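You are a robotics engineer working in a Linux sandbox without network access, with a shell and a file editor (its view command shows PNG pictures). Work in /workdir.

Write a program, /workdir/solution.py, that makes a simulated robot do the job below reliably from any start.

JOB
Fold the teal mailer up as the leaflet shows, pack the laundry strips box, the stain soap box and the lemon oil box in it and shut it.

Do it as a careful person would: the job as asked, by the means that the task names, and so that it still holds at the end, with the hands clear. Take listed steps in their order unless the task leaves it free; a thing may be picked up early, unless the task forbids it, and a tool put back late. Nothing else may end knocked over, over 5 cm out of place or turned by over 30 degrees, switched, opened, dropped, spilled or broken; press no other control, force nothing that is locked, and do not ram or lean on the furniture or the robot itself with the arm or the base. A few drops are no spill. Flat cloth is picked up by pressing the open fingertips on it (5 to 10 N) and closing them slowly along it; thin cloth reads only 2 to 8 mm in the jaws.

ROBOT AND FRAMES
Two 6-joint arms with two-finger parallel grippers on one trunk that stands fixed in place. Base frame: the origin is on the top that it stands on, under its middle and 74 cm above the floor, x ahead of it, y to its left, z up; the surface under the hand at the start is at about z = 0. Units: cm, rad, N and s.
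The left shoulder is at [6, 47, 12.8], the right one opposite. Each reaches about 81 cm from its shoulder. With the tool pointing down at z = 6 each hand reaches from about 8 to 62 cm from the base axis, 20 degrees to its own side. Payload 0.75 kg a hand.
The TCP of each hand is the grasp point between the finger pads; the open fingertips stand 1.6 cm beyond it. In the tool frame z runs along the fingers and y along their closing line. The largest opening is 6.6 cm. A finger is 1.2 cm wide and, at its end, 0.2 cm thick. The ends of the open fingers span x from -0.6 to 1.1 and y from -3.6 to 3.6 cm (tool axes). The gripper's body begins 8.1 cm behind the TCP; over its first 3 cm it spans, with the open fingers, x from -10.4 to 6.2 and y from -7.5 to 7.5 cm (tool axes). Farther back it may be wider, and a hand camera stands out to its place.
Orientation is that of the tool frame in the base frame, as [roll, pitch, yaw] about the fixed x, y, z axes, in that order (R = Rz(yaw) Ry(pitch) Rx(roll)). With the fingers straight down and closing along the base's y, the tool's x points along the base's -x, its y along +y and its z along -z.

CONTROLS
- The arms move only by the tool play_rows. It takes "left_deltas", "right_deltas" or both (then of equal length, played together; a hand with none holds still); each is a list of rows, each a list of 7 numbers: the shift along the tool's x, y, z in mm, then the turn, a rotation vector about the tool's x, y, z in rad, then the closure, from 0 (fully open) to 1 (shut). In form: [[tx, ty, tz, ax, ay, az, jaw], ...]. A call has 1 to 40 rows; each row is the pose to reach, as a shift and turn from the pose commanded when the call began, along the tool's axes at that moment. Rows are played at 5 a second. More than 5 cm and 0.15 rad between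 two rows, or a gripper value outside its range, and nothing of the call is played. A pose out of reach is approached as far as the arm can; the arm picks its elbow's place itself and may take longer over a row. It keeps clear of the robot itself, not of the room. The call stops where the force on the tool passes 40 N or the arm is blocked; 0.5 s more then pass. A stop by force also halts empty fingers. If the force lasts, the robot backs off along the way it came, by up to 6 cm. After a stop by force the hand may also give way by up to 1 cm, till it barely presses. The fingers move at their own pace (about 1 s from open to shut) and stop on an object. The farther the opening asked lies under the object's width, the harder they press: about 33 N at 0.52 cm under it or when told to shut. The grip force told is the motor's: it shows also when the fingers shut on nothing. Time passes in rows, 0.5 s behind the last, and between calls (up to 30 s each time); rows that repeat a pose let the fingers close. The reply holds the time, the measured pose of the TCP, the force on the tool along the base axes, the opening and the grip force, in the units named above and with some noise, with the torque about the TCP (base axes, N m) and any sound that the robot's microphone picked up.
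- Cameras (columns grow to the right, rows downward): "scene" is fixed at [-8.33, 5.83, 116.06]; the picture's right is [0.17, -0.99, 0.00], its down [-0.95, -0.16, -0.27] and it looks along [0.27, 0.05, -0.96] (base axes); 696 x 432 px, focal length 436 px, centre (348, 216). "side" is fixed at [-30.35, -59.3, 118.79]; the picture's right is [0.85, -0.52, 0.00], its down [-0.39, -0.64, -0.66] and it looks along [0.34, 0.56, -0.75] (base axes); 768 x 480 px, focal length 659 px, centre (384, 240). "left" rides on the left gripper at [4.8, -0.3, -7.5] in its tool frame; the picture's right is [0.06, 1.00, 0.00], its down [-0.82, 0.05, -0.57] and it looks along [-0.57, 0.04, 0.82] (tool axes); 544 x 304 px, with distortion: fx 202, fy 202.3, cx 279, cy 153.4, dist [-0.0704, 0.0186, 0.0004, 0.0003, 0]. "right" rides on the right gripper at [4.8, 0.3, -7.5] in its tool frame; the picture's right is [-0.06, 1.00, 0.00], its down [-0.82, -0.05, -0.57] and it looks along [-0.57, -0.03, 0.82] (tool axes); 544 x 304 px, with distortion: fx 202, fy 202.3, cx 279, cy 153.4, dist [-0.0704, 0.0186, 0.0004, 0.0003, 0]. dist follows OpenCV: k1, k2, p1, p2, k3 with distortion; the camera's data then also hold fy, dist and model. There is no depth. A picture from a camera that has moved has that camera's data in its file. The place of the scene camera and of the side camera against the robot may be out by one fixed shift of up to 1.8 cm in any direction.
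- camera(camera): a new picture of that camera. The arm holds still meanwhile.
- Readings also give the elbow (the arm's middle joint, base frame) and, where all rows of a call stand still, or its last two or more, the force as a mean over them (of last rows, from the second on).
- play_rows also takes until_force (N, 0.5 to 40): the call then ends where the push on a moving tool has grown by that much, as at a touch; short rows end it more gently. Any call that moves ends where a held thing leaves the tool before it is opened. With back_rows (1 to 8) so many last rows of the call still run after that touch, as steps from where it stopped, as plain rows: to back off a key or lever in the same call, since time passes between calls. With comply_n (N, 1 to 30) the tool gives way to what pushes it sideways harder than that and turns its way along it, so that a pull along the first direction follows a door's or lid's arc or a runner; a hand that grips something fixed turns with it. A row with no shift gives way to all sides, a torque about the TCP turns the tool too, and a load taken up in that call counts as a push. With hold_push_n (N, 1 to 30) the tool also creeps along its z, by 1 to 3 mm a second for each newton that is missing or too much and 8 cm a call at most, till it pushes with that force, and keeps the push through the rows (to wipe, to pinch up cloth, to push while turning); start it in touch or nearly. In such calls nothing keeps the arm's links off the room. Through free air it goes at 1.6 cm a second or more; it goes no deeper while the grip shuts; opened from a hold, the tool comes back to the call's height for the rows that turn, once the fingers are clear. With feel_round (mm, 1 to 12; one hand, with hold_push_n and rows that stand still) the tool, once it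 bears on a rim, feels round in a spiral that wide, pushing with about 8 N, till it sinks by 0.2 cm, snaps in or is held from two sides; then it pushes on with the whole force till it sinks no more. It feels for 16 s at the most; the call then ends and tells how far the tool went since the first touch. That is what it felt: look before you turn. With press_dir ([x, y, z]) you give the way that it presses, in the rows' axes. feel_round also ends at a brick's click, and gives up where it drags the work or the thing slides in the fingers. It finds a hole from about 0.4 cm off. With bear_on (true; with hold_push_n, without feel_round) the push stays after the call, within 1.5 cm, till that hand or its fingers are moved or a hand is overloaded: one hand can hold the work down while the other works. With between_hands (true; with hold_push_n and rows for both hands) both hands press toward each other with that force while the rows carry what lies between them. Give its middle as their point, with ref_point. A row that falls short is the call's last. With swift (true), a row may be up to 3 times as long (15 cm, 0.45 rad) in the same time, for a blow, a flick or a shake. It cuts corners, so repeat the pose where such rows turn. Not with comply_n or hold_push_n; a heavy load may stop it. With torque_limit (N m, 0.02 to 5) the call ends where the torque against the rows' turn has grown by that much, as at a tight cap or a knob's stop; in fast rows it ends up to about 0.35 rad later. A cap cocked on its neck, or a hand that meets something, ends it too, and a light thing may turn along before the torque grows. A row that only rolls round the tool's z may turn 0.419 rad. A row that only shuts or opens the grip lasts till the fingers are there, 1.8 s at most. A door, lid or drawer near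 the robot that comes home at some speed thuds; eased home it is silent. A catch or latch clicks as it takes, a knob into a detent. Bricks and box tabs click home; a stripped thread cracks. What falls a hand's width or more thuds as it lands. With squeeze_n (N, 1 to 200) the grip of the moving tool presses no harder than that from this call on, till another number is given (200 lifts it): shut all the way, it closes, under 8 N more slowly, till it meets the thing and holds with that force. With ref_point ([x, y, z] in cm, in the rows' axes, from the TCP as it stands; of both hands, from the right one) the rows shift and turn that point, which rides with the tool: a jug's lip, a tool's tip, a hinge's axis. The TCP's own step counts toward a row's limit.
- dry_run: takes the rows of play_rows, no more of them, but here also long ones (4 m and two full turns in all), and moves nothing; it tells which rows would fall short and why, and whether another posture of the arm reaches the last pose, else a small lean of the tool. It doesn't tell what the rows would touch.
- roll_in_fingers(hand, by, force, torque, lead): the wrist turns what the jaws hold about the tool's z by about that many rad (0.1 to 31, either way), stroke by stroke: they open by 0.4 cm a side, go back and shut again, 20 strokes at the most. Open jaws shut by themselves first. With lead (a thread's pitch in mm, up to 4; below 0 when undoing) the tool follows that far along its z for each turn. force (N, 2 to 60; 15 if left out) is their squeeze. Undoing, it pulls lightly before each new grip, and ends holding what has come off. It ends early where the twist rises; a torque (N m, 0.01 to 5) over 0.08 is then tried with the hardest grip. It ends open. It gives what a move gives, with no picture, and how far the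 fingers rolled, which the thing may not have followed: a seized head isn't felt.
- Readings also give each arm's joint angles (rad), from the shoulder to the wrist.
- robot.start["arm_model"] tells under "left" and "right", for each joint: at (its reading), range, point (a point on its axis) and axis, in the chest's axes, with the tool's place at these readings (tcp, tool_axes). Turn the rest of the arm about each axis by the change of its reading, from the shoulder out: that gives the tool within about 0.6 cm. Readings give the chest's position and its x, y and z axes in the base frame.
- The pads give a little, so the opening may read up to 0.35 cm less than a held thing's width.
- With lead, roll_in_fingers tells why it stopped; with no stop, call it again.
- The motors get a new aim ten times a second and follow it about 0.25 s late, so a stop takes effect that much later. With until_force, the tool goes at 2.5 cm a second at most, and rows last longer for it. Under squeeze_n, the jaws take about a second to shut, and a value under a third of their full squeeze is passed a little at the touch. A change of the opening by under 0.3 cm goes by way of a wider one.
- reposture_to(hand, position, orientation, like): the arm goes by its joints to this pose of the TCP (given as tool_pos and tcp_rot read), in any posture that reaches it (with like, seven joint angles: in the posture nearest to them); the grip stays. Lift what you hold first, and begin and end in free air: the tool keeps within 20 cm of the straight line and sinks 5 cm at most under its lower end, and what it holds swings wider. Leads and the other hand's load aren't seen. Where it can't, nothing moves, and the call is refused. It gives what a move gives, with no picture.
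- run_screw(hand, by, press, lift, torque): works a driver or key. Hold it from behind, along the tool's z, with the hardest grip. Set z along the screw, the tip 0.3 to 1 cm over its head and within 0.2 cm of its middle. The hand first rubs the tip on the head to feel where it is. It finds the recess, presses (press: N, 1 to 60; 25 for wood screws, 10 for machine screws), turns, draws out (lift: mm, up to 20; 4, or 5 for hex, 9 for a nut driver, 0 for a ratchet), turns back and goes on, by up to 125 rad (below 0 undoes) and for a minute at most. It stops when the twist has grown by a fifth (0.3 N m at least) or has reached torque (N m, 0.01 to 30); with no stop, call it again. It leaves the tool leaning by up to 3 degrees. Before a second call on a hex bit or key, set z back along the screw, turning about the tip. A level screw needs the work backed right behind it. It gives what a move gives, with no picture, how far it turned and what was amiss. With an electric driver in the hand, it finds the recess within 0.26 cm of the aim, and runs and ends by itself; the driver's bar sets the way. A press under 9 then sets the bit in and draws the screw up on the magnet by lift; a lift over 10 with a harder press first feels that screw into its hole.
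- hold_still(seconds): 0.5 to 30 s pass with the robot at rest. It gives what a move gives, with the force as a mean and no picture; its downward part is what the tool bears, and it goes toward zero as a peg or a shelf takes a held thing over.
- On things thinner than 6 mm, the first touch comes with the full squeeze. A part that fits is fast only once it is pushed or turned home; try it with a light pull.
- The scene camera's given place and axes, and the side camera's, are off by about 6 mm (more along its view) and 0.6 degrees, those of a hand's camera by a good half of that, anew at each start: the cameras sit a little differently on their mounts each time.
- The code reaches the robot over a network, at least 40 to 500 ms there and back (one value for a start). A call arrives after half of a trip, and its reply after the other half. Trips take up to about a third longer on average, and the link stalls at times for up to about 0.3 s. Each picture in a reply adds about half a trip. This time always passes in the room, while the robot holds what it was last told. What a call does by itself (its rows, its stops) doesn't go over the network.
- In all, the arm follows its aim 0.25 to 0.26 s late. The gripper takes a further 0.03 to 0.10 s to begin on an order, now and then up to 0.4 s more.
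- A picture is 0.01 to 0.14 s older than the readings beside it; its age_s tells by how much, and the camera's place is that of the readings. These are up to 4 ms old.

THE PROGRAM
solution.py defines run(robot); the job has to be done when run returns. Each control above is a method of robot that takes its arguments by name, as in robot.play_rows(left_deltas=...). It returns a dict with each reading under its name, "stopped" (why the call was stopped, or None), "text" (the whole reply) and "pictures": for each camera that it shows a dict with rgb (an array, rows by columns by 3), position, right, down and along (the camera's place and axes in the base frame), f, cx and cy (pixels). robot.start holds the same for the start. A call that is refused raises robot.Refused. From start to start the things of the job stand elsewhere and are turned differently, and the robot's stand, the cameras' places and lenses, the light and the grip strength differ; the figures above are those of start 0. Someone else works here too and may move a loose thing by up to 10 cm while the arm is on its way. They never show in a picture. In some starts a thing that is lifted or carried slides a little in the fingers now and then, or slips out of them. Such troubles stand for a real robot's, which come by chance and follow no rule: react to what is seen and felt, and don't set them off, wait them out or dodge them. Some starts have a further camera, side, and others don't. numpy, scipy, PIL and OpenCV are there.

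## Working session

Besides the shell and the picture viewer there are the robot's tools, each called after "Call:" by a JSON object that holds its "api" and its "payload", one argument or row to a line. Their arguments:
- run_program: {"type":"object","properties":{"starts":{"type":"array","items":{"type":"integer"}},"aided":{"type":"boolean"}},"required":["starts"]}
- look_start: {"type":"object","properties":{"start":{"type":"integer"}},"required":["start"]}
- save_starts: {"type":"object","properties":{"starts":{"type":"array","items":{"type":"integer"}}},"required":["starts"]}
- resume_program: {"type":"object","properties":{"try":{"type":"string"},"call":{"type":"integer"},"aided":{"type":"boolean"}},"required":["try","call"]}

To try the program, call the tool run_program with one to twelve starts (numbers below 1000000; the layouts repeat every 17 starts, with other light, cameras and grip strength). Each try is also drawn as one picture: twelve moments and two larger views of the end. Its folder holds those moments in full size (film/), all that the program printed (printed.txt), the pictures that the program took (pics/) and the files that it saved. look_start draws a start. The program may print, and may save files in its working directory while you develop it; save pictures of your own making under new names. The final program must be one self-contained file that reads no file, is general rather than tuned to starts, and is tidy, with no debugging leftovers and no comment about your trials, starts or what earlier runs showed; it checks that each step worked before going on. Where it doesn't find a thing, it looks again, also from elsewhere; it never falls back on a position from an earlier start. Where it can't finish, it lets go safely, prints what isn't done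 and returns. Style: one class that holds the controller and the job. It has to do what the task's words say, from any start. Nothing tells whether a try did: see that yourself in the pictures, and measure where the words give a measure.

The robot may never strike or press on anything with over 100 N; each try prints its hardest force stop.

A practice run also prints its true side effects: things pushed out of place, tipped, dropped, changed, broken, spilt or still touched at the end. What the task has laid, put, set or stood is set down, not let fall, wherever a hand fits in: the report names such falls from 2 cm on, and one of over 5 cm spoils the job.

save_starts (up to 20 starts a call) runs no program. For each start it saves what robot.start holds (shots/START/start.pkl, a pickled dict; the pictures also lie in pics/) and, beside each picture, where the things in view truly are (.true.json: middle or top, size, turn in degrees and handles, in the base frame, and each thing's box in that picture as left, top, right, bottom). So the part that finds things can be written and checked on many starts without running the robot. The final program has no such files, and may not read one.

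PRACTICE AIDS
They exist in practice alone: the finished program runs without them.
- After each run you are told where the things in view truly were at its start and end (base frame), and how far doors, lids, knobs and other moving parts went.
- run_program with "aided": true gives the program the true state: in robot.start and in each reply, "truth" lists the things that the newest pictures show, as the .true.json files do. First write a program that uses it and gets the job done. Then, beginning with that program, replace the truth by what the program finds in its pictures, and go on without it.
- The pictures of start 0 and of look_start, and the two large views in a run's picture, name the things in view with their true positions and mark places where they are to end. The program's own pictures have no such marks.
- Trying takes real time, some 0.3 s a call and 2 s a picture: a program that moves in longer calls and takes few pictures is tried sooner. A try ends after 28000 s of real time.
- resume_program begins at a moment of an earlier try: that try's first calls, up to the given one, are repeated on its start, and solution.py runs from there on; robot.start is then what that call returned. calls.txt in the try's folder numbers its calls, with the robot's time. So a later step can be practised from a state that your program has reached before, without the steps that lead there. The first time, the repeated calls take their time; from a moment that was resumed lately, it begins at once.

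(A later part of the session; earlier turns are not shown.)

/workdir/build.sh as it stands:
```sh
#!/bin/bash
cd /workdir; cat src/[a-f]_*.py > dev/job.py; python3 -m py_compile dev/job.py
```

```bash
cd /workdir; cat src/d_plan.py
```

```text
    # --------------------------------------------------------- choosing where and how to do a step

    def way(self, side, stages, card, dislike=0., first=8):
        """One way to do a step with the hand on that side, rated by its gap from `card` and the table.

        Its first stage is the pose at which the hand waits. Spheres before `first` may touch the card.
        """
        poses = dense(sum(stages, []), 3, 12)
        spheres = hand_spheres(*poses)
        gaps = np.minimum(card.query(spheres)[0], spheres[..., 2] + .6) - HAND_RADII
        return Way(self.hand_at[side], stages, poses, spheres, .7 + gaps[:, first:].min() / 2, dislike)

    def reach(self, way, places):
        """How comfortably a way can be run with the mailer at each of these places: 1 is ample."""
        points, rotations, _ = way.poses
        slack = inverse(way.hand, placed(points, places), turn(UP, places[:, 2])[:, None] @ rotations)[1]
        comfort = np.minimum(slack.min(-1).max(0) / 12, way.margin)
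        good = comfort > -.5
        room = self.room_at(placed(way.spheres.reshape(-1, 3), places[good]))
        comfort[good] = np.minimum(comfort[good], .3 + (room - np.resize(HAND_RADII, room.shape[1])).min(-1) / 4)
        return comfort

    def swept(self, way, place, back=0):
        """Centres of the arm's spheres all along a way, or along its way out if drawn `back`."""
        path = self.on_table([moved(pose, back=back) for pose in sum(way.stages, [])], place)
        return arm_spheres(way.hand, self.posture(way.hand, path)[0], dense(path)[2])[::2]

    def make_room(self, way):
        """Parks the other hand clear of a way."""
        self.park(OTHER[way.hand], np.concatenate([self.swept(way, self.place, back) for back in (0, 8)]))

    def plan(self, works, holds, shape, reluctance):
        """The best place for the mailer (None for where it is), working way and holding way."""
        places = np.r_[[self.place], self.stations]
        free = self.room_at(placed(np.unique(np.rint(shape / CELL), axis=0) * CELL, places)).min(-1)
        keep = np.r_[True, free[1:] > min(0, free.max() - 2)]
        places, free = places[keep], free[keep]
        cost = np.r_[0, reluctance + .01 * length(wrap(places[1:] - self.place) * (1, 1, .2))]
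        comfort = np.minimum([self.reach(way, places) for way in works], np.minimum(1, .5 + free / 5))[:, None]
        cost = cost + vec(*(way.dislike for way in works))[:, None, None]
        if holds:
            apart = [[gap_between(work.spheres, hold.spheres, HAND_RADII) / 2 if work.hand != hold.hand else -9
                      for hold in holds] for work in works]
            comfort = np.minimum(np.minimum(comfort, [self.reach(way, places) for way in holds]),
                                 np.array(apart)[..., None])
            cost = cost + vec(*(way.dislike for way in holds))[:, None]
        best, card = (-np.inf,), cKDTree(shape)
        for rank in np.argsort((cost - comfort).ravel())[:200]:
            work, hold, place = choice = np.unravel_index(rank, comfort.shape)
            if comfort[choice] - cost[choice] < best[0] + .03:
                break
            ways = [works[work]] + holds[hold:hold + 1]
            arms = [self.swept(way, places[place]) for way in ways]
            forearms = (np.concatenate(arms)[:, -5:] - places[place] * (1, 1, 0)) @ turn(UP, places[place, 2])
            exact = min(comfort[choice], (card.query(forearms)[0].min() - ARM_RADII[-1]) / 2,
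                        gap_between(*arms, ARM_RADII) / 2 if holds else 1)
            best = max(best, (exact - cost[choice], exact, place, ways), key=lambda option: option[0])
        _, exact, place, ways = best
        if exact < -.3:
            raise RuntimeError('the hands have no room for it')
        return places[place] if place else None, ways, exact

    def arrange(self, make):
        """Slides the mailer to where a step can be done. `make` gives the ways and the card's shape."""
        for slides in range(6):
            station, ways, _ = self.plan(*make(), .3 + .1 * slides)
            if station is None:
                return ways
            self.slide(station)
        raise InterruptedError('the mailer does not stay where it is put')

    def set_up(self, make, push=8):
        """Readies the mailer and both hands for a step and takes hold; gives the ways that were chosen."""
        work, *holds = ways = self.arrange(make)
        for way in ways:
            self.make_room(way)
        for way in ways[::-1]:
            self.approach(way.hand, self.on_table(sum(way.stages, [])))
        self.glance()
        for hold in holds:
            self.take_hold(hold, push)
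        self.engaged.append(work.hand)
        return ways

    def take_hold(self, way, push):
        """Runs the second stage, pinches if the third is a pinch, and runs the third bearing down."""
        _, reach, bear = way.stages[:3]
        self.engaged.append(way.hand)
        self.work(way.hand, reach, step=2)
        if bear[0][2] < reach[-1][2]:
            self.pinch(way.hand)
            self.work(way.hand, bear, push=push, step=.5)
        else:
            self.bear_down(way.hand, bear, push)

    def bear_down(self, hand, path, push):
        """Sets the fingertips down, then presses; tells how far above the path's end they met the card."""
        self.work(hand, path + [moved(path[-1], -.15 * UP)], step=.3)
        self.work(hand, path[-1:], push=push / 2)
        rise = UP * np.clip(forward(hand, self.joints(hand))[0] - self.on_table(path)[-1][0], -.6, .6)
        self.work(hand, [moved(path[-1], rise)], push=push)
        return rise

    def pinch(self, hand):
        self.jaws(hand, 0)
        if self.width(hand) < .08:
            raise InterruptedError('the fingers closed on nothing')

    # -------------------------------------------------------------------- ways to hold the mailer

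    def presses(self, spots, shape, opening=0., leans=(0, 15, 30, 45)):
        """Ways to press on flat card with the fingertips; `spots` holds (side, u, v)."""
        ways, card = [], cKDTree(shape[shape[:, 2] > 1.2])
        for (side, u, v), lean, roll in product(spots, leans, range(0, 360, 45)):
            for azimuth in (-50, 0, 50) if lean and not opening else (0,):
                if opening:
                    rotation = turn(UP, roll) @ turn(V, lean) @ tool(-UP, U)
                else:
                    rotation = tool(-slope(90 - side * (90 + azimuth), 90 - lean), slope(roll, 0))
                touch = vec(u, v, 2 * MID + .6 * sin(lean) * bool(opening)), rotation, opening
                ways.append(self.way(side, [[moved(touch, UP, back=10)], [moved(touch, UP)], [touch]], card,
                                     abs(lean) / 400, 2))
        return sorted(ways, key=lambda way: way.dislike - min(way.margin, 1))[:120]

    def pinches(self, side, pose, card, onward=(), dislike=0., last=()):
        """The way to pinch card at this pose and go on from there, with a last stage for later."""
        stages = [[moved(pose, back=8, opening=3.5)], [moved(pose, opening=3.5)], [pose, *onward], list(last)]
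        return self.way(side, stages, card, dislike, 4)

    def scoop(self, at):
        """Stages that get the fingers round the front wall, even a low one, and the angle it then has."""
        front = self.angle['front']
        entry = max(front, 46)
        edge = on_wall(front, FRONT_WALL) - np.interp(front, (30, 46), (.4, 0)) * outside(entry)
        depth = min(2.8, (edge[1] - 1.55) / sin(entry))
        return [[at(edge + 6 * along(entry) + (0, 2), entry, 3.2)],
                [at(edge + 1.5 * along(entry), entry, 3.2), at(edge - depth * along(entry), entry, 3.2),
                 at(on_wall(entry, 4.1), entry, np.interp(front, (30, 46), (1, 3.2)))]], entry

    def front_holds(self, sides, across, lowered=92):
        """Ways to pinch the front wall; a raised one is held at `lowered` and left upright at the end."""
        card, ways = cKDTree(self.card(without=['front', *product(['front ear'], SIDES)])), []
        for side, flip, slant in product(sides, SIDES, (20, 0, 35)):
            at = partial(section(vec(side * across, -HALF_V, 0), V, flip), slant=side * slant)
            stages, entry = self.scoop(at)
            first, held, last = (at(on_wall(angle, 4.1), angle)
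                                 for angle in ((entry, lowered, 92) if entry > 70 else [entry] * 3))
            ways.append(self.way(side, stages + [[first, held], [last]], card, abs(slant - 20) / 400, 4))
        return ways

    def wall_holds(self, sides):
        """Ways to pinch a finished side wall from above."""
        ways = []
        for side, flip, (v, slant) in product(sides, SIDES, ((-1.3, 25), (.5, 45), (-2, 10))):
            card = cKDTree(self.card(without=product(('outer', 'top', 'inner', 'front ear', 'back ear'), [side])))
            pose = section(vec(side * 9.95, v, 0), -side * U, flip)
            ways.append(self.pinches(side, pose(vec(0, 4.2), 90, slant=-side * slant), card))
        return ways

    def ear_holds(self, side):
        """Ways to pinch a back ear and stand the back wall upright with it."""
        card, ways = cKDTree(self.card(without=[('back ear', side)])), []
        for lean, flip in product((45, 30), SIDES):
            flat = (vec(side * 10.1, HALF_V + 4.2, MID + 3.4), tool(-slope(90, lean), -flip * UP), 0.)
            grip, *onward = (swung(flat, PANELS['back'][1], U, angle)
                             for angle in (*np.linspace(self.angle['back'], 82, 5), 92))
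            ways.append(self.pinches(side, grip, card, onward[:-1], (45 - lean) / 150 + (flip < 0) / 10, onward[-1:]))
        return ways

    # ------------------------------------------------------------------------- sliding the mailer

    def route(self, goal):
        """Places from the present one to the goal, along which the card keeps off everything else."""
        outline = self.card()[:len(EDGE)][EDGE_IS_CUT]

        def rated(stops):
            places = np.concatenate([np.linspace(a, b, int(length((b - a) * (1, 1, .35)) / 1.2) + 2)[1:]
                                     for a, b in zip(stops, stops[1:])])
            points = placed(outline, places)
            by_robot = (length(points[..., None, :2] - FEET[:, :2]) < FEET[:, 2] + 5).any(-1)
            crowding = np.maximum(3.2 - self.room_at(points), 0) ** 2 * np.where(by_robot, .2, 3)
            return crowding.max(-1).sum() + length(np.diff(stops, axis=0) * (1, 1, .35)).sum(), stops, places

        best = rated(np.linspace(self.place, self.place + wrap(goal - self.place), 4))
        for spread in np.geomspace(1.5, .15, 250):
            shares = np.r_[0, self.random.uniform(0, 1, 2), 0]
            best = min(best, rated(best[1] + np.outer(shares, spread * self.random.normal(0, (6, 6, 16)))),
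                       key=lambda option: option[0])
        return np.r_[[self.place], best[2]]

    def slide(self, goal):
        """Slides the mailer toward the goal, as far as one hold of it allows, and looks where it is."""
        route, push = self.route(goal), 0
        if self.latched:
            ways = self.wall_holds(self.latched)
        elif self.angle['front'] > 12:
            ways = self.front_holds(SIDES, 2.5) + self.front_holds(SIDES, -2.5) + self.front_holds(SIDES, 6)
        else:
            spots = [(side, u, v) for side in SIDES for u, v in ((0, 2), (0, 15), (6 * side, 2), (-6 * side, 2))]
            ways, push = self.presses(spots, self.card(), WIDE, (0, 20)), 8

        def rated(way):
            ends = [self.on_table([way.stages[0][0], way.stages[2][0]], place) for place in route]
            points, rotations = (np.array([[pose[part] for pose in end] for end in ends]) for part in (0, 1))
            slack = inverse(way.hand, points.swapaxes(0, 1), rotations.swapaxes(0, 1))[1].min(1)
            comfort = np.minimum(np.minimum.accumulate(slack, -1).max(0) / 12, self.reach(way, route))
            comfort = np.minimum.accumulate(np.minimum(comfort, 1))
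            worth = np.where(comfort > .1, np.linspace(0, 2, len(route)), -9) + comfort - way.dislike
            return worth.max(), np.argmax(worth), way

        _, last, way = max(map(rated, ways), key=lambda option: option[0])
        if not last:
            raise RuntimeError('neither hand can slide the mailer')
        path = self.on_table(sum(way.stages, []))
        path += [self.on_table(way.stages[2][-1:], place)[0] for place in route[1:last + 1]]
        joints = self.posture(way.hand, path + [moved(path[-1], back=8)])[0]
        self.park(OTHER[way.hand], arm_spheres(way.hand, joints, WIDE))
        self.approach(way.hand, path)
        self.glance()
        self.take_hold(way, push)
        point, rotation, opening = self.pose(way.hand)
        grip = [(self.unplaced(point), turn(UP, -self.place[2]) @ rotation, opening)]
        route = route[:last + 1] + np.linspace(self.place - route[0], np.zeros(3), last + 1)
        path = [self.on_table(grip, place)[0] for place in route]
        try:
            self.follow(way.hand, path, push)
        finally:
            point, rotation = forward(way.hand, self.joints(way.hand))[:2]
            self.place = route[np.argmin([length(pose[0] - point) + 5 * abs(pose[1] - rotation).max() for pose in path])]
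        self.withdraw(way.hand)
        self.look()
```

```bash
cd /workdir; cat src/e_fold.py
```

```text
    # -------------------------------------------------------------------------------- the folding

    def pursue(self, step, done, *unsure, tries=5):
        """Repeats a step until the pictures show that it has taken."""
        for attempt in range(tries):
            try:
                step(attempt)
                self.let_go()
                self.look(*unsure)
            except InterruptedError as snag:
                print(f'Starting the step afresh: {snag}')
                self.let_go()
                self.look_again(*unsure)
            if done():
                return
        raise RuntimeError(f'it did not take in {tries} tries')

    def survey(self):
        """Finds the blank, learns the robot's errors and the free room, and pulls the blank into the open."""
        view = self.find_blank()
        self.scene_eye = view['stand'][0]
        ahead = self.ahead = 1 if sin(self.place[2]) < 0 else -1
        self.note_bare_table([view])
        self.map_room(trusted=False)
        self.calibrate(3, (2.5, 1.8, 1.2, .7, .5))
        self.map_room()
        self.hand_at = dict(zip(SIDES, ('right', 'left')[::ahead]))
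        self.stations = vec(*product(6 + ahead * np.arange(10, 42, 2.5), np.arange(-35, 36, 2.5),
                                     -90 * ahead + np.arange(-45, 46, 15)))
        self.pursue(lambda _: self.arrange(self.prising), lambda: self.plan(*self.prising(), .8)[0] is None)
        self.calibrate(4, (1.5, 1, .7, .5))
        for name in BOXES:
            self.spot(name, [view for view, _ in self.survey_views[-3:] if view['camera'] == 'scene'])
        self.map_room()
        self.look()

    def prising(self, lean=2.5):
        """Ways to pinch the flat front wall between its edge and its face and to tip it up.

        The hand leans so that its outer finger reaches down to the table, beside the edge.
        """
        card, ways = self.card(), []
        tree = cKDTree(card)
        for side, u, flip in product(SIDES, (3, -3), SIDES):
            down = section(vec(u, -HALF_V, 0), V, flip)(vec(WIDE / 2 - FRONT_WALL - .6, 2 * MID), 90 - lean, WIDE)
            arc = [swung(down, PANELS['front'][1], U, -angle) for angle in range(0, 56, 11)]
            ways.append(self.way(side, [[moved(down, 9 * UP)], [moved(down, .8 * UP)], [down], arc], tree))
        return ways, [], card

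    def prise_front(self):
        """The flat blank offers no grip until its front wall stands off the table."""
        def step(attempt):
            (hand, (_, near, down, _), *_), = self.set_up(lambda: self.prising((2.5, 3, 2.1)[attempt % 3]))
            self.work(hand, near, step=2)
            grip = moved(down[0], self.bear_down(hand, down, 13), opening=5.)
            self.jaws(hand, 5, squeeze=14)
            if self.reading[hand + '_gripper_force'] > 5:
                hinge = vec(0, grip[0][1] - self.width(hand) / 2 + FRONT_WALL - .2, MID)
                arc = [swung(grip, hinge, U, -angle) for angle in (1, 2, 3, 4.5, *range(6, 56, 3))]
                self.work(hand, arc, push=13)
                self.work(hand, [moved(pose, .1 * UP) for pose in arc[:11:-1]])
                self.angle['front'] = 20.
            self.jaws(hand, WIDE)

        self.pursue(step, lambda: self.angle['front'] > 12, self.between('front', 0, 50), tries=10)

    def swinging(self):
        """Ways to swing the base up over the held lid by its front wall, which creases the back wall."""
        hinge, swings = PANELS['back'][1], np.linspace(0, 130, 24)
        bends = np.interp(swings, (0, 60, 95, 130), (max(self.angle['front'], 46), 20, -10, -30))
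        flat = self.card({'back': 0})
        clouds = [flat]
        for swing, bend in zip(swings[::2], bends[::2]):
            moving = self.card({'front': bend}, ['back', 'lid', 'tuck', *product(('wing', 'back ear'), SIDES)])
            clouds.append(hinge + (moving - hinge) @ turn(U, swing))
        shape, ways = np.concatenate(clouds), []
        for side, u, flip, slant in product(SIDES, (2.5, -2.5), SIDES, (0, 15, 30)):
            at = partial(section(vec(u, -HALF_V, 0), V, flip), slant=side * slant)
            stages, entry = self.scoop(at)
            ways.append(self.way(side, stages + [
                [swung(at(on_wall(bend, 4.1), bend), hinge, U, -swing) for swing, bend in zip(swings, bends)],
                [at(on_wall(angle, 4.1), angle) for angle in np.linspace(entry, 128, 18)]], cKDTree(flat), slant / 300))
        return ways, self.presses([(side, 5 * side, v) for side in SIDES for v in (19, 23)], shape), shape

    def raise_back(self):
        def step(attempt):
            if self.angle['back'] > 12:
                raise RuntimeError('the back wall stands half way')
            (hand, (_, scoop, swing, fold), *_), hold = self.set_up(self.swinging, 12)
            self.work(hand, scoop)
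            self.pinch(hand)
            self.work(hand, swing + swing[:11:-1])
            self.withdraw(hold.hand, 16)
            self.angle['back'] = 50.
            self.work(hand, swing[12::-1] + fold + fold[:4:-1])
            self.angle['front'] = 63.

        self.pursue(step, lambda: self.angle['back'] > 35, self.between('back', 0, 75), self.between('front', 0, 90))

    def flattening(self, top):
        """Ways to push the front wall far inward with shut fingers, while the other hand holds the base."""
        first, card, ways = self.angle['front'] - 22, self.card(), []
        tree = cKDTree(self.card(without=['front', *product(['front ear'], SIDES)]))
        for side, flip, slant in product(SIDES, SIDES, (20, 10)):
            pose = section(vec(side * 2.2, -HALF_V, 0), V, flip)
            arc = [pose(on_wall(angle, np.interp(angle, (90, 125), (4.8, 5.6)), .3), np.clip(angle - 30, 48, 85),
                        slant=side * slant) for angle in np.r_[np.linspace(first, 132, 14), np.linspace(135, top, 18)]]
            ways.append(self.way(side, [[moved(arc[0], (0, -3, 7))], [moved(arc[0], -2 * V)], arc], tree,
                                 (20 - slant) / 200))
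        shape = np.concatenate([card] + [self.card({'front': angle}) for angle in (90, 120, 150)])
        return ways, self.presses([(side, 7 * side, 2.8) for side in SIDES], shape), card

    def raise_front(self):
        """Card springs back, so the wall is folded far over until it rests upright."""
        def step(attempt):
            (hand, (_, near, arc), *_), _ = self.set_up(lambda: self.flattening(174 + 3 * attempt), 16)
            self.work(hand, near + arc)
            self.work(hand, arc[:13:-3] + arc[13:3:-1] + [moved(arc[4], (0, -2, 2))])
            self.angle['front'] = 85.

        self.pursue(step, lambda: self.angle['front'] > 83, self.between('front', 40, 105),
                    *(self.between(('front ear', side), -55, 15) for side in SIDES), tries=4)

    def sweeping(self, end, side, top):
        """Ways to sweep a corner ear round its crease with shut fingers."""
        sign, wall = (1, self.angle['back']) if end == 'back' else (-1, min(self.angle['front'], 78))
        up, inward = vec(0, sign * cos(wall), sin(wall)), vec(0, -sign * sin(wall), cos(wall))
        centre = vec(side * EAR_HINGE, sign * HALF_V, MID) + 3.2 * up
        card, ways = cKDTree(self.card(without=[(end + ' ear', side)])), []
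        for flip in SIDES:
            arc = []
            for angle in np.linspace(-25 if end == 'back' else -65, top, 23):
                if end == 'back':
                    fingers = -slope(90 - side * (90 + np.interp(angle, (45, top), (-5, 65))),
                                     np.interp(angle, (10, 65, top), (38, 60, 52)))
                    camera = -UP
                else:
                    fingers = vec(-.2 * side, np.interp(angle, (60, top), (.35, 0)), -1)
                    camera = vec(.3 * side, 1, 0)
                arc.append((centre + 4.2 * (side * cos(angle) * U + sin(angle) * inward),
                            tool(fingers, flip * camera), 0.))
            away = [*arc[:-9:-1], moved(arc[-8], 3 * side * U), moved(arc[-8], (6 * side, 0, 3))]
            ways.append(self.way(side, [[moved(arc[0], 3 * UP, back=7)], [moved(arc[0], back=4)] + arc + away],
                                 card, (flip < 0) / 10))
        holds = self.wall_holds([-side]) if -side in self.latched else self.front_holds([-side], 7, 92 if sign > 0 else wall)
        return ways, holds, self.card()

    def fold_ear(self, end, side):
        ear = end + ' ear', side

        def step(attempt):
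            work, hold = self.set_up(lambda: self.sweeping(end, side, 170 + 3 * attempt))
            self.work(work.hand, work.stages[1], step=1.2)
            self.work(hold.hand, hold.stages[-1][-1:])
            self.angle[ear] = 83.

        self.pursue(step, lambda: self.angle[ear] > 68, self.between(ear, -55, 110), tries=4)

    def rolling(self, side):
        """Ways to raise a side wall and to roll its inner wall over the ears, down to the slots.

        A wall that is still straight is raised from below; one that has a roof is straddled.
        """
        pose = section(vec(side * HALF_U, -1.3, 0), -side * U, side)
        walls = list(product(('outer', 'top', 'inner'), [side]))
        raised, bent = self.angle[walls[0]], self.angle[walls[1]] + self.angle[walls[2]]

        def lifting(outer):
            rolled = np.interp(outer, (15, 40), (0, 10))
            steep = max(outer + rolled, 64)
            point = (on_inner_wall(outer, rolled / 2, rolled, INNER_WALL) + .25 * outside(steep)
                     - np.interp(outer, (15, 45, 88), (2.6, 2.8, 4.2)) * along(steep))
            return pose(point, 40, np.interp(outer, (45, 88), (0, 5.5)), -1)

        def straddling(outer, rolled):
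            point = .17 * outside(outer + rolled) + on_inner_wall(
                outer, np.interp(rolled, (12, 110, 150, 165, 180), (6, 104, 100, 85, 65)), rolled,
                np.interp(rolled, (30, 100, 125, 150), (2.5, 3.8, 3.8, 5.7)))
            across = point - np.minimum(on_wall(outer, 5.75, .2), (np.inf, point[1]))
            elevation = max(40, atan2(*across))
            return pose(point, elevation, max(length(across), 5.5 * (rolled <= 50)), -1,
                        -side * np.interp(elevation, (40, 65), (0, 25)))

        if bent < 55:
            rise = [lifting(outer) for outer in np.linspace(max(24, raised - 8), 88, 16)]
            stages, bent = [[moved(rise[0], (4 * side, 0, 5))], [moved(rise[0], 3.5 * side * U), rise[0]]], 12
        else:
            rise = [straddling(outer, bent) for outer in np.linspace(raised, 90, 10)]
            wide = moved(rise[0], opening=WIDE)
            stages = [[moved(wide, back=8)], [wide]]
        stages += [rise, [straddling(90, rolled) for rolled in np.linspace(bent, 180, int(31 - bent / 6))]]
        holds = self.wall_holds([-side]) if -side in self.latched else self.ear_holds(-side)
        return ([self.way(side, stages, cKDTree(self.card({'back': 91}, walls)))], holds,
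                np.r_[self.card(), self.card({'back': 91})])

    def fold_side(self, side):
        """Tilts the mailer to get a finger under the side, rolls it in and drags its tabs home."""
        walls = list(product(('outer', 'top', 'inner'), [side]))
        finished = dict(zip(walls, (90., 82., 98.)))

        def step(attempt):
            for end in ('back', 'front') if self.angle[walls[0]] < 20 else ():
                if self.angle[end + ' ear', side] < 62:
                    self.fold_ear(end, side)
            (hand, (_, under, rise, roll), *_), hold = self.set_up(lambda: self.rolling(side), 6)
            self.angle['back'] = max(self.angle['back'], 80)
            self.glance()
            held = self.pose(hold.hand)
            pivot, axis = placed(vec(-side * 10.4, 0, 0)[None], self.place)[0], turn(UP, self.place[2]) @ V
            tilts = [swung(held, pivot, axis, -side * tilt) for tilt in range(0, 13, 2)]
            if self.angle[walls[0]] < 25:
                self.follow(hold.hand, tilts, 6)
                self.work(hand, under)
                self.follow(hold.hand, tilts[::-1], 6)
            else:
                self.work(hand, under)
            self.clicked = False
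            self.work(hand, rise)
            if hold.stages[3]:
                self.work(hold.hand, hold.stages[3], push=6)
            self.work(hand, roll)
            for squeeze in (8, 11, 14):
                if not self.clicked:
                    self.work(hand, [moved(roll[-1], (.5 + squeeze / 20) * UP, opening=1.3)], step=.4)
                    self.jaws(hand, 0, squeeze=squeeze)
                    self.work(hand, [moved(roll[-1], -.3 * UP, opening=0.)], push=1.4 * squeeze, step=.2)
            self.work(hand, [moved(roll[-1], opening=1.4)])
            self.jaws(hand, 3)
            self.angle.update(finished)

        loose = [dict(zip(walls, angles)) for angles in product(range(0, 91, 6), (5, 36, 50, 80), (0, 20, 45, 66))]
        self.pursue(step, lambda: self.clicked and self.angle[walls[0]] > 80, [finished] + loose,
                    self.between('back', 40, 96), tries=4)
        self.latched.append(side)
        self.angle.update({(end, side): 90. for end in ('front ear', 'back ear')})

    def on_lid(self, angle, pose):
        """A pose on the lid of the flat blank, carried along to where the lid is at this angle."""
        rotation, shift = (part[NAMES.index('lid')] for part in panel_frames({**self.angle, 'lid': angle}))
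        return rotation @ pose[0] + shift, rotation @ pose[1], pose[2]

    def twisting(self, top):
        """Ways to pinch the tuck flap from the side and to twist it over its crease."""
        card, ways, hinge = cKDTree(self.card(without=['tuck'])), [], PANELS['tuck'][1]
        for side, flip in product(SIDES, SIDES):
            flat = hinge + (5.8 * side, 3.3, 0), tool(vec(-side * cos(40), -sin(40), 0), flip * V), 0.
            grip, *arc = (self.on_lid(self.angle['lid'], swung(flat, hinge, U, angle))
                          for angle in np.linspace(self.angle['tuck'], top, 19))
            ways.append(self.pinches(side, grip, card, arc, (flip < 0) / 10))
        return ways, self.wall_holds(SIDES), self.card()

    def crease_tuck(self):
        def step(attempt):
            work, _ = self.set_up(lambda: self.twisting(136 + 4 * attempt))
            _, near, arc, _ = work.stages
            self.work(work.hand, near, step=2)
            self.pinch(work.hand)
            self.work(work.hand, arc, push=4)
            self.work(work.hand, arc[:9:-1])
            self.angle['tuck'] = 68.

        self.pursue(step, lambda: self.angle['tuck'] > 58, self.between('tuck', -10, 95), self.between('lid', -9, 15),
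                    tries=4)

    def clamping(self, side):
        """Ways to fold a wing flat against the lid, with one finger behind the lid."""
        pose, arc = section(vec(side * WING_HINGE, LID_HINGE + 6, 0), -side * U, side), []
        for angle in np.linspace(-20, 180, 26):
            point = on_wall(angle, np.interp(angle, (0, 45, 90, 150), (3.4, 4.4, 4.6, 4.2)), .17)
            elevation = np.interp(angle, (10, 80), (-40, 0))
            opening = max(np.interp(angle, (20, 90, 110), (0, 5.6, 0)), (point[1] + .02) / cos(elevation))
            arc.append(self.on_lid(self.angle['lid'] + np.interp(angle, (0, 25, 70, 120), (0, 6, 5, 0)),
                                   pose(point, elevation, opening, -1, 20 * side)))
        card = self.card(without=[('wing', side)])
        way = self.way(side, [[moved(arc[0], back=7)], arc], cKDTree(card))
        return [way], self.wall_holds([-side]), self.card()

    def crease_wing(self, side):
        def step(_):
            work, _ = self.set_up(lambda: self.clamping(side), 10)
            self.work(work.hand, work.stages[1])
            self.jaws(work.hand, 0)
            self.jaws(work.hand, WIDE)
            self.angle['wing', side] = 95.

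        self.pursue(step, lambda: self.angle['wing', side] > 82, self.between(('wing', side), -10, 115),
                    self.between('lid', -9, 15), self.between('tuck', 35, 85), tries=4)

    def closing(self):
        """Ways to straddle the edge between lid and tuck flap, to bend the flap in and to bring the lid down."""
        lid, tuck, card, ways = self.angle['lid'], self.angle['tuck'], self.card(), []
        tree = cKDTree(self.card(without=['lid', 'tuck', *product(['wing'], SIDES)]))
        for side, flip, slant in product(SIDES, SIDES, (20, 8)):
            pose = section(vec(0, TUCK_HINGE, 0), -V, flip)

            def at(lid, tuck, opening=None, tip=0):
                across = vec(3.2, -.02) - on_wall(tuck, 3.2, .17)
                return self.on_lid(lid, pose(vec(3.2, -.02), atan2(*-across) - tip, opening or length(across), 1,
                                             -side * slant))

            wide = moved(at(lid, tuck), opening=WIDE)
            ways.append(self.way(side, [
                [moved(wide, back=8)],
                [wide] + [at(lid + 10 * share, tuck + (114 - tuck) * share) for share in np.linspace(0, 1, 10)],
                [at(angle, 114) for angle in np.linspace(lid + 10, 74, 14)],
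                [at(74 + 6 * share, 114, 3.8 + 2.8 * min(1, 2 * share), 40 * share) for share in np.linspace(0, 1, 8)]
                + [at(angle, 114, WIDE, angle - 40) for angle in np.linspace(80, 92, 6)]], tree,
                (20 - slant) / 100 + (flip != side) / 10))
        return ways, [], card

    def shut_lid(self):
        def step(_):
            (hand, (_, bend, lower, press), *_), = self.set_up(self.closing)
            self.work(hand, bend + lower + press)
            self.work(hand, press[-1:], push=12)
            self.follow(hand, [moved(self.pose(hand), 5 * UP)])
            self.angle.update({'lid': 90., 'tuck': 90.})

        self.pursue(step, lambda: self.angle['lid'] > 85, self.between('lid', -9, 93), self.between('tuck', 35, 95),
                    tries=4)
```

```bash
cd /workdir; cat src/f_pack.py; cat dev/debug.py; cat tmp/e1.py; cat solution.py
```

```text
    # -------------------------------------------------------------------------------- the packing

    def spot(self, name, views):
        """Finds a box near where it was last seen, else anywhere; tells whether it was found."""
        searches = [(self.boxes[name], 13)] if name in self.boxes else []
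        for centre, span in searches + [(vec(10, 0), 45)]:
            box, score = max((self.find_box(name, [view], centre, span, .4, [BOARD_TOP]) for view in views),
                             key=lambda option: option[1])
            if score > .5:
                self.boxes[name] = box
                return True
        return False

    def seek(self, name):
        """Looks for a box with all cameras, from new places too while it doesn't show."""
        for attempt in range(6):
            if attempt:
                target = np.r_[self.boxes.get(name, self.place)[:2], 0]
                hand = HANDS[(int(target[1] < 0) + attempt // 4) % 2]
                joints, _ = self.viewpoints(hand, target, (30, 40), (55, 75))
                self.transit(hand, self.random.choice(joints), WIDE)
            if self.spot(name, [self.shoot(camera) for camera in ('scene', *HANDS)]):
                return self.boxes[name]
        raise RuntimeError('the box was not found')

    @staticmethod
    def box_grip(name, x, y, yaw, floor, slant):
        """Pose that holds a box across its width, with the camera toward `yaw`."""
        size = BOXES[name][0]
        return (vec(x, y, floor + (.5 if BOXES[name][2] else .8)),
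                tool(slope(yaw, slant - 90), slope(yaw, 0)), size[1])

    def pick_path(self, hand, name, box, slant):
        """Hovering and gripping pose over a box, for the easier of the two ways round, and the slack."""
        options = []
        for yaw in (box[2], box[2] + 180):
            grip = self.box_grip(name, *box[:2], yaw, box[3] - BOXES[name][0][2], slant)
            path = [moved(grip, rise * UP, opening=min(WIDE, grip[2] + 2.2)) for rise in (10, 0)]
            options.append((path, self.posture(hand, path)[1]))
        return max(options, key=lambda option: option[1])

    def berth(self, name, u, slant):
        """Path down into the mailer; the outer boxes lean so that the hand keeps off the side walls."""
        size, _, lean = BOXES[name]
        level = self.box_grip(name, u, BOX_V, 90, 2 * MID + .05, slant)
        down = swung(level, vec(u - np.sign(lean) * size[1] / 2, 0, 2 * MID), V, -lean)
        return [[moved(level, (-u / 3, -2, 10.5))], [moved(down, (0, -.8, 8)), moved(down, 2.5 * UP)], [down]]

    def placing(self, name):
        card, ways = self.card(), []
        for side, slant in product(SIDES, (15, 28)):
            way = self.way(side, self.berth(name, BOXES[name][1], slant), cKDTree(card))
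            slack = self.pick_path(way.hand, name, self.boxes[name], slant)[1]
            ways.append(way._replace(margin=min(way.margin, slack / 12)))
        return ways, [], card

    def in_mailer(self, box):
        """A box's u, v and its turn from the mailer's v axis."""
        u, v, _ = self.unplaced(box[:3])
        return vec(u, v, (box[2] - self.place[2]) % 180 - 90)

    def pack(self, name):
        size, u, _ = BOXES[name]

        def step(_):
            self.seek(name)
            way, = self.arrange(lambda: self.placing(name))
            hand, slant = way.hand, 90 + np.degrees(np.arcsin(way.stages[0][0][1][2, 2]))
            self.make_room(way)
            for _ in range(3):
                path = self.pick_path(hand, name, self.boxes[name], slant)[0]
                self.approach(hand, path)
                view, guess = self.shoot(hand), self.boxes[name]
                box, score = self.find_box(name, [view], guess, 3, .12, (0, BOARD_TOP))
                if score > .5:
                    self.boxes[name] = box
                    break
                self.seek(name)
            else:
                raise InterruptedError('the box does not show under the hand')
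            hover, grip = min((self.pick_path(hand, name, box, slant)[0] for _ in SIDES),
                              key=lambda option: abs(option[0][1] - path[0][1]).sum())
            self.engaged.append(hand)
            self.follow(hand, [moved(grip, 4 * UP)], step=2)
            self.follow(hand, [grip], step=.8)
            self.jaws(hand, 0, squeeze=20)
            if abs(self.width(hand) - size[1] + .15) > .4:
                raise InterruptedError('the box is not square in the fingers')
            self.follow(hand, [moved(hover, opening=0.)], fragile=True)
            self.carry(hand, name, slant)

        self.pursue(step, lambda: name in self.packed)

    def carry(self, hand, name, slant):
        size, u, lean = BOXES[name]
        if not lean:
            edges = [self.packed[other][0] - np.sign(BOXES[other][1]) * BOXES[other][0][1] / 2
                     for other in self.packed]
            u = np.mean(edges)
        (over,), near, down = ([moved(pose, opening=0.) for pose in stage] for stage in self.berth(name, u, slant))
        self.approach(hand, self.on_table([over] + near + down))
        self.glance()
        self.work(hand, near, fragile=True)
        self.work(hand, down, step=.5, fragile=True)
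        self.jaws(hand, size[1] + (.8 if lean else .4))
        self.work(hand, [moved(pose, opening=self.opening[hand]) for pose in near[::-1]] + [moved(over, opening=WIDE)])
        self.engaged.remove(hand)
        self.glance()
        box, score = self.find_box(name, [self.shoot(hand)], placed(vec(u, BOX_V, 0)[None], self.place)[0], 3, .12,
                                   [2 * MID])
        if score > .4:
            self.packed[name] = self.in_mailer(box)

    # ------------------------------------------------------------------------------ the whole job

    def steps(self):
        names = {1: 'right', -1: 'left'}
        return [('find the blank and pull it into the open', self.survey),
                ('lift the front wall off the table', self.prise_front),
                ('raise the back wall', self.raise_back),
                ('raise the front wall', self.raise_front),
                *((f'fold in the {names[side]} {end} ear', partial(self.fold_ear, end, side))
                  for side in SIDES for end in ('back', 'front')),
                *((f'fold the {names[side]} side wall', partial(self.fold_side, side)) for side in SIDES),
                *((f'pack the {name} box', partial(self.pack, name)) for name in BOXES),
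                ('fold the tuck flap', self.crease_tuck),
                *((f'fold the {names[side]} wing', partial(self.crease_wing, side)) for side in SIDES),
                ('shut the lid', self.shut_lid)]

    def run(self):
        steps = self.steps()
        for number, (_, step) in enumerate(steps):
            try:
                step()
            except (RuntimeError, InterruptedError, self.robot.Refused) as failure:
                self.let_go()
                print(f'Stopped, since {failure}. Not done:', '; '.join(what for what, _ in steps[number:]))
                return
        print('The mailer is folded, packed and shut.')


def run(robot):
    MailerJob(robot).run()
import sys, json, pickle, time, traceback, os, builtins
sys.path.insert(0,'/workdir/dev')
import importlib, job
from job import *
np.set_printoptions(precision=2,suppress=True,linewidth=170)
LONG={'front':'front wall','back':'back wall','lid':'lid','tuck':'tuck flap'}; SH={'front':'F','back':'B','lid':'Lid','tuck':'Tk'}
for s,n in((1,'right'),(-1,'left')):
    c=n[0].upper()
    for k,l,sh in(('outer','outer wall',c+'o'),('top','wall top',c+'t'),('inner','inner wall',c+'i'),('front ear','front ear','e'+c+'F'),('back ear','back ear','e'+c+'B'),('wing','lid wing','w'+c)):
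        LONG[k,s]=f'{n} {l}'; SH[k,s]=sh
KEEP=('picture','camera','read')
class Debug(MailerJob):
    def __init__(s,robot,out='log.txt'):
        super().__init__(robot); s.n=0; s.T={}; s.out=open(out,'w'); s.records=[]; s.fresh={}; s.t0=time.process_time(); s.told={}; s.pics=[]; s.calls=[]
        job.print=s.log
        s.note(robot.start)
    def log(s,*a): builtins.print(s.n,*a,file=s.out,flush=True)
    def note(s,r):
        for t in r.get('truth') or []: s.T[t['name']]=t; s.fresh[t['name']]=t
    def call(s,control,**k):
        try: r=super().call(control,**k)
        except s.robot.Refused as e: s.n+=1; s.log('  REFUSED',control,str(e)[:200]); raise
        s.n+=1; s.note(s.reading); s.calls.append(dict(n=s.n,control=control,reading={kk:v for kk,v in s.reading.items() if kk not in('pictures','text')},aim=dict(s.aim),place=s.place.copy(),errors=s.errors.copy()))
        if r: s.log('  STOP',control,r[:110],[v for kk,v in s.reading.items() if 'out of reach' in kk])
        if s.reading.get('heard'): s.log('  heard',s.reading['heard'])
        return r
    def shoot(s,camera):
        real=s.robot
        class Tap:
            def camera(_,camera):
                r=real.camera(camera=camera); s.note(r); return r
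        s.robot=Tap()
        try: v=super().shoot(camera)
        finally: s.robot=real
        s.n+=1; v['n']=s.n
        s.pics.append(dict(n=s.n,camera=camera,read=v['read'],picture={k:x for k,x in v['picture'].items() if k!='rgb'},png=cv2.imencode('.png',v['picture']['rgb'])[1] if CFG.get('png') else None))
        return v
    def state(s): return dict(place=s.place.copy(),angle=dict(s.angle),errors=s.errors.copy())
    def report(s,tag):
        m=s.fresh.get('teal mailer') or s.T.get('teal mailer'); t=''
        if m:
            d=vec(*m['centre'][:2],m['yaw'])-s.place; d[2]=wrap(d[2]); t=f" off {d[0]:.1f},{d[1]:.1f},{d[2]:.0f}"+(f" tilt {m['tilt']}" if m['tilt'] else '')
        out=[]
        for k,l in LONG.items():
            tr=s.fresh.get('teal mailer '+l); e=s.angle[k]
            if tr and (abs(tr['now']-e)>6 or abs(tr['now']-s.told.get(k,0))>6): out.append(f"{SH[k]}={e:.0f}/{tr['now']:.0f}"); s.told[k]=tr['now']
            elif not tr and abs(e-s.told.get(k,0))>8: out.append(f"{SH[k]}={e:.0f}"); s.told[k]=e
        s.log(tag,f"{s.place[0]:.1f},{s.place[1]:.1f},{s.place[2]:.0f}"+t,' '.join(out))
    def track(s,views,unsure=()):
        rec=dict(ns=[v['n'] for v in views],before=s.state(),unsure=unsure,truth=dict(s.fresh)); s.records.append(rec)
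        try: super().track(views,unsure)
        finally:
            rec['after']=s.state(); s.report('look' if not s.engaged and len(s.watching)==2 else ' glance')
            if CFG.get('cheat'):
                for k,l in LONG.items():
                    tr=s.fresh.get('teal mailer '+l)
                    if tr and abs(tr['now']-s.angle[k])>CFG['cheat']: s.log('  CHEAT',SH[k],f"{s.angle[k]:.0f}->{tr['now']:.0f}"); s.angle[k]=tr['now']
            s.fresh={}
    def fit(s,views,*a,learn=False,**k):
        rec=dict(ns=[v['n'] for v in views],before=s.state(),truth=dict(s.fresh),learn=True)
        r=super().fit(views,*a,learn=learn,**k)
        if learn:
            s.records.append(rec); rec['after']=s.state(); s.report(f'calib {r[0]} {r[1]:.2f}'); s.fresh={}
            if CFG.get('verbose'): s.log('  L',s.errors[:12],'\n    R',s.errors[12:24],'\n    S',s.errors[24:])
        return r
    def transit(s,hand,*a,**k):
        r=super().transit(hand,*a,**k)
        if r<-.3: s.log(f'  tight transit {hand} {r:.1f}')
        return r
    def plan(s,works,holds,*a):
        st,ways,ex=super().plan(works,holds,*a); p=s.place if st is None else st
        s.log('  plan','stay' if st is None else st,f'c{ex:.1f}',*[f"{w.hand}#{[id(x) for x in L].index(id(w))}/{len(L)} m{w.margin:.1f} r{s.reach(w,p[None])[0]:.1f}" for w,L in zip(ways,(works,holds))])
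        return st,ways,ex
    def take_hold(s,way,push):
        super().take_hold(way,push); s.log('   hold',way.hand[0],way.stages[2][-1][0],way.stages[2][-1][1][:,2],'w',s.width(way.hand),'F',np.round(s.reading[way.hand+'_force']))
    def slide(s,goal):
        a=s.place; super().slide(goal); s.log('   slid',a,'->',s.place)
    def follow(s,hand,path,push=0,*a,**k):
        super().follow(hand,path,push,*a,**k)
        if CFG.get('verbose'): s.ts(hand)
    def ts(s,hand,tag=''):
        M=turn(UP,s.place[2]); P,R=forward(hand,s.joints(hand))[:2]; a,Ra,_=s.pose(hand)
        s.log('   ',tag,hand[0],np.round((P-s.place*(1,1,0))@M,1),'err',np.round((P-a)@M,2),'r',np.round(Rotation.from_matrix(R@Ra.T).as_rotvec(degrees=True)@M,1),'F',np.round(vec(*s.reading[hand+'_force'])@M),'w',s.width(hand),'g',s.reading[hand+'_gripper_force'])
    def snap(s,name,*cams):
        ims=[cv2.resize(s.robot.camera(camera=c)['pictures'][c]['rgb'][...,::-1],(544,304)) for c in cams]; s.n+=len(cams); cv2.imwrite(name+'.png',np.hstack(ims))
    def find_box(s,name,views,centre,span,step,floors):
        b,sc=super().find_box(name,views,centre,span,step,floors); t=s.T.get(name+' box')
        if span<5 or CFG.get('verbose'): s.log('  box',name,views[0]['camera'],b,f'{sc:.2f}',*(('off',vec(*t['centre'][:2],t['yaw'],t['foot_top_z'][1])-b) if t else ()))
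        return b,sc
    def save(s,name):
        d={k:v for k,v in s.__dict__.items() if k not in('robot','out','records','pics','calls','reading','survey_views','t0')}
        if d['room'] is not None: d['room']=d['room'].astype(np.float16)
        pickle.dump(d,open(name,'wb'))
    def load(s,name):
        s.__dict__.update(pickle.load(open(name,'rb'))); s.room=s.room.astype(float); s.ahead=1 if s.hand_at[1]=='right' else -1; s.scene_eye=vec(-8,6,116) if s.scene_eye is None else s.scene_eye
    def steps(s):
        def wrapped(i,what,f):
            def g():
                if i: s.save(f'cp{i:02d}.pkl')
                s.log(f'== {i} {what}  cpu {time.process_time()-s.t0:.0f}')
                f()
            return what,g
        L=[wrapped(i,*x) for i,x in enumerate(super().steps())]
        return L[CFG.get('first',0):CFG.get('last',99)+1]
CFG={}
def main(robot):
    CFG.clear(); CFG.update(json.load(open('/workdir/dev/cfg.json')))
    for job_ in CFG.pop('jobs',[]):
        run,n=job_['at']; t=[float(l.split()[1]) for l in open(f'/workdir/runs/{run}/calls.txt') if l.split()[0]==str(n)][0]
        if abs(t-robot.start['time_s'])<job_.get('tol',1.5): CFG.update(job_); CFG['load']=f"/workdir/runs/{run}/cp{job_['cp']:02d}.pkl"; CFG.setdefault('first',job_['cp']); CFG['n']=n
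    b=Debug(robot)
    try:
        if CFG.get('load'): b.load(CFG['load']); b.n=CFG.get('n',b.n); b.look()
        if CFG.get('exp'): exec(open(CFG['exp']).read(),dict(globals(),b=b))
        else: b.run()
        b.save(f"cp{min(CFG.get('last',98)+1,99):02d}.pkl")
    except Exception: b.log(traceback.format_exc()[-1500:])
    b.log(f'cpu {time.process_time()-b.t0:.0f}')
    pickle.dump((b.records,b.pics,b.calls),open('records.pkl','wb'))
def T(tag,hand,pic=True):
    if pic: r=b.robot.camera(camera=hand); b.n+=1; b.note(r)
    t=b.T
    R=b.reading; P,Rm=forward(hand,b.joints(hand))[:2]; M=turn(UP,b.place[2]); y=(M.T@Rm)[:,1]; y=y*np.sign(y[1])
    b.log(tag,'F',t['teal mailer front wall']['now'],'v %.2f'%b.unplaced(vec(*t['teal mailer']['centre']))[1],'tip',b.unplaced(P)[1:],'lean %.1f'%atan2(y[2],y[1]),'f',np.round(vec(*R[hand+'_force'])@M),'w',R[hand+'_grip_width'],'g',R[hand+'_gripper_force'])
    return cv2.resize(r['pictures'][hand]['rgb'][90:160,180:370,::-1],None,fx=1.6,fy=1.6,interpolation=cv2.INTER_CUBIC)
rows=[]
for lean,sq,push in((2.5,14,13),(4,14,13),(5.5,14,13),(3.5,22,13),(3.5,8,8)):
    (hand,(_,near,down,arc),*_),=b.set_up(lambda: b.prising(lean)); b.log('--',lean,sq,push)
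    b.work(hand,near,step=2); rise=b.bear_down(hand,down,push); ims=[T('down',hand)]
    p=moved(down[0],rise); b.jaws(hand,5.0,squeeze=sq); ims.append(T('shut',hand)); w=b.width(hand)
    pivot=vec(0,p[0][1]+6.9-w/2-.2,MID)
    for a in (1.5,3,6,9):
        b.work(hand,[moved(swung(p,pivot,U,-a),opening=5.0)],push=push); ims.append(T(f'a{a}',hand))
    b.work(hand,[moved(p,.2*UP,opening=5.0)]); b.jaws(hand,WIDE); b.let_go(); b.look(b.between('front',0,50)); rows.append(np.hstack(ims))
cv2.imwrite('x.png',np.vstack(rows))
import sys
sys.path.insert(0,'/workdir/dev')
def run(robot):
    import debug
    debug.main(robot)
```

```bash
cd /workdir; ./build.sh; cat runs/060_start3/log.txt | cut -c1-170 | head -60
```

```text
73 look 25.9,26.0,-101 off 0.6,0.2,-1 
73   plan stay c0.6 left#5/8 m2.0 r1.0
77  glance 25.9,26.0,-101 off 0.6,0.2,-1 
77 -- 2.5 14 13
82 down F 0.0 v 0.53 tip [-10.59   0.09] lean 2.5 f [-0. -2. 18.] w 6.58 g 0.1
84 shut F 0.0 v 0.43 tip [-10.48   0.09] lean 2.7 f [-3. -1. 20.] w 6.01 g 12.2
86 a1.5 F 1.6 v 0.43 tip [-10.51   0.2 ] lean 1.2 f [-4. -1. 12.] w 6.01 g 12.5
88 a3 F 3.0 v 0.43 tip [-10.47   0.31] lean -0.2 f [-3. -1. 11.] w 6.01 g 12.1
90 a6 F 5.7 v 0.43 tip [-10.5    0.47] lean -3.0 f [-4. -2. 14.] w 6.03 g 11.9
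92 a9 F 9.0 v 0.43 tip [-10.4    0.74] lean -6.3 f [-6. -3. 16.] w 6.03 g 11.9
101 look 25.8,26.0,-101 off 0.6,0.2,-1 
101   plan stay c0.7 left#5/8 m2.1 r1.0
105  glance 25.8,26.0,-101 off 0.6,0.2,-1 
105 -- 4 14 13
110 down F -0.0 v 0.57 tip [-10.65   0.19] lean 4.0 f [-1.  1. 14.] w 6.58 g 0.1
112 shut F 0.0 v 0.38 tip [-11.35   0.09] lean 3.3 f [-2. -8. 25.] w 5.21 g 6.9
114 a1.5 F 0.0 v 0.49 tip [-11.08   0.14] lean 2.1 f [-4. -7. 13.] w 4.9 g 0.1
116 a3 F 0.0 v 0.49 tip [-11.09   0.23] lean 0.4 f [-3. -6. 10.] w 4.91 g 0.1
118 a6 F 0.0 v 0.59 tip [-11.07   0.37] lean -2.4 f [-3. -4.  7.] w 4.93 g 0.1
120 a9 F 0.0 v 0.67 tip [-10.94   0.5 ] lean -5.5 f [-1. -3.  4.] w 4.96 g 0.1
129 look 26.0,26.0,-101 off 0.6,0.2,-0 
129   plan stay c0.7 left#5/8 m2.2 r0.9
133  glance 26.0,26.0,-101 off 0.6,0.2,-0 
133 -- 5.5 14 13
138 down F -0.0 v 0.55 tip [-10.61   0.28] lean 5.6 f [ 3.  3. 11.] w 6.56 g 0.1
140 shut F -0.0 v 0.55 tip [-11.34   0.18] lean 4.9 f [ 3. -6. 13.] w 5.11 g 3.0
142 a1.5 F 0.0 v 0.75 tip [-11.14   0.09] lean 3.3 f [-1. -5.  9.] w 4.91 g 0.2
144 a3 F 0.0 v 0.92 tip [-10.95   0.14] lean 2.1 f [-1. -2.  6.] w 4.98 g 0.1
146 a6 F 0.0 v 1.00 tip [-10.9    0.29] lean -0.8 f [-1. -2.  2.] w 4.99 g 0.1
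148 a9 F 0.0 v 1.00 tip [-10.88   0.48] lean -4.1 f [-2. -2. -0.] w 4.99 g 0.0
157 look 26.5,26.2,-101 off 0.6,0.2,-1 
157   plan stay c0.9 left#5/8 m2.1 r1.0
161  glance 26.5,26.2,-101 off 0.6,0.2,-1 
161 -- 3.5 22 13
166 down F 0.0 v 0.57 tip [-10.73   0.12] lean 3.2 f [-2. -2. 20.] w 6.61 g 0.4
168 shut F 0.0 v 0.28 tip [-11.01   0.08] lean 3.1 f [-3. -5. 23.] w 5.4 g 10.6
170 a1.5 F 1.5 v 0.28 tip [-10.96   0.19] lean 1.6 f [-3. -6. 13.] w 5.34 g 9.6
172 a3 F 2.7 v 0.28 tip [-10.91   0.31] lean 0.3 f [-5. -6. 15.] w 5.34 g 9.4
174 a6 F 0.0 v 0.28 tip [-10.83   0.37] lean -2.8 f [-3. -4. 13.] w 4.95 g 0.1
176 a9 F 0.0 v 0.28 tip [-10.79   0.53] lean -5.6 f [-1. -2.  5.] w 5.0 g 0.0
185 look 25.9,26.3,-101 off 0.5,0.1,-1 
185   plan stay c0.6 left#5/8 m2.1 r0.9
189  glance 25.8,26.3,-101 off 0.6,0.1,-1 
189 -- 3.5 8 8
194 down F -0.1 v 0.54 tip [-10.75   0.14] lean 3.3 f [-2. -2. 20.] w 6.59 g 0.0
196 shut F 0.0 v 0.24 tip [-11.18   0.09] lean 3.0 f [-4. -7. 20.] w 5.68 g 5.4
198 a1.5 F 0.0 v 0.44 tip [-10.82   0.15] lean 1.6 f [-5. -6. 15.] w 5.25 g 6.8
200 a3 F 0.0 v 0.44 tip [-10.82   0.26] lean 0.3 f [-3. -3. 10.] w 5.16 g 4.0
202 a6 F 3.0 v 0.44 tip [-10.83   0.46] lean -2.7 f [-1. -4.  4.] w 5.15 g 4.4
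204 a9 F 0.0 v 0.44 tip [-10.73   0.53] lean -5.8 f [-1. -1. -0.] w 5.02 g 0.1
213 look 25.3,26.3,-101 off 0.6,0.2,-1 
213 cpu 8
```

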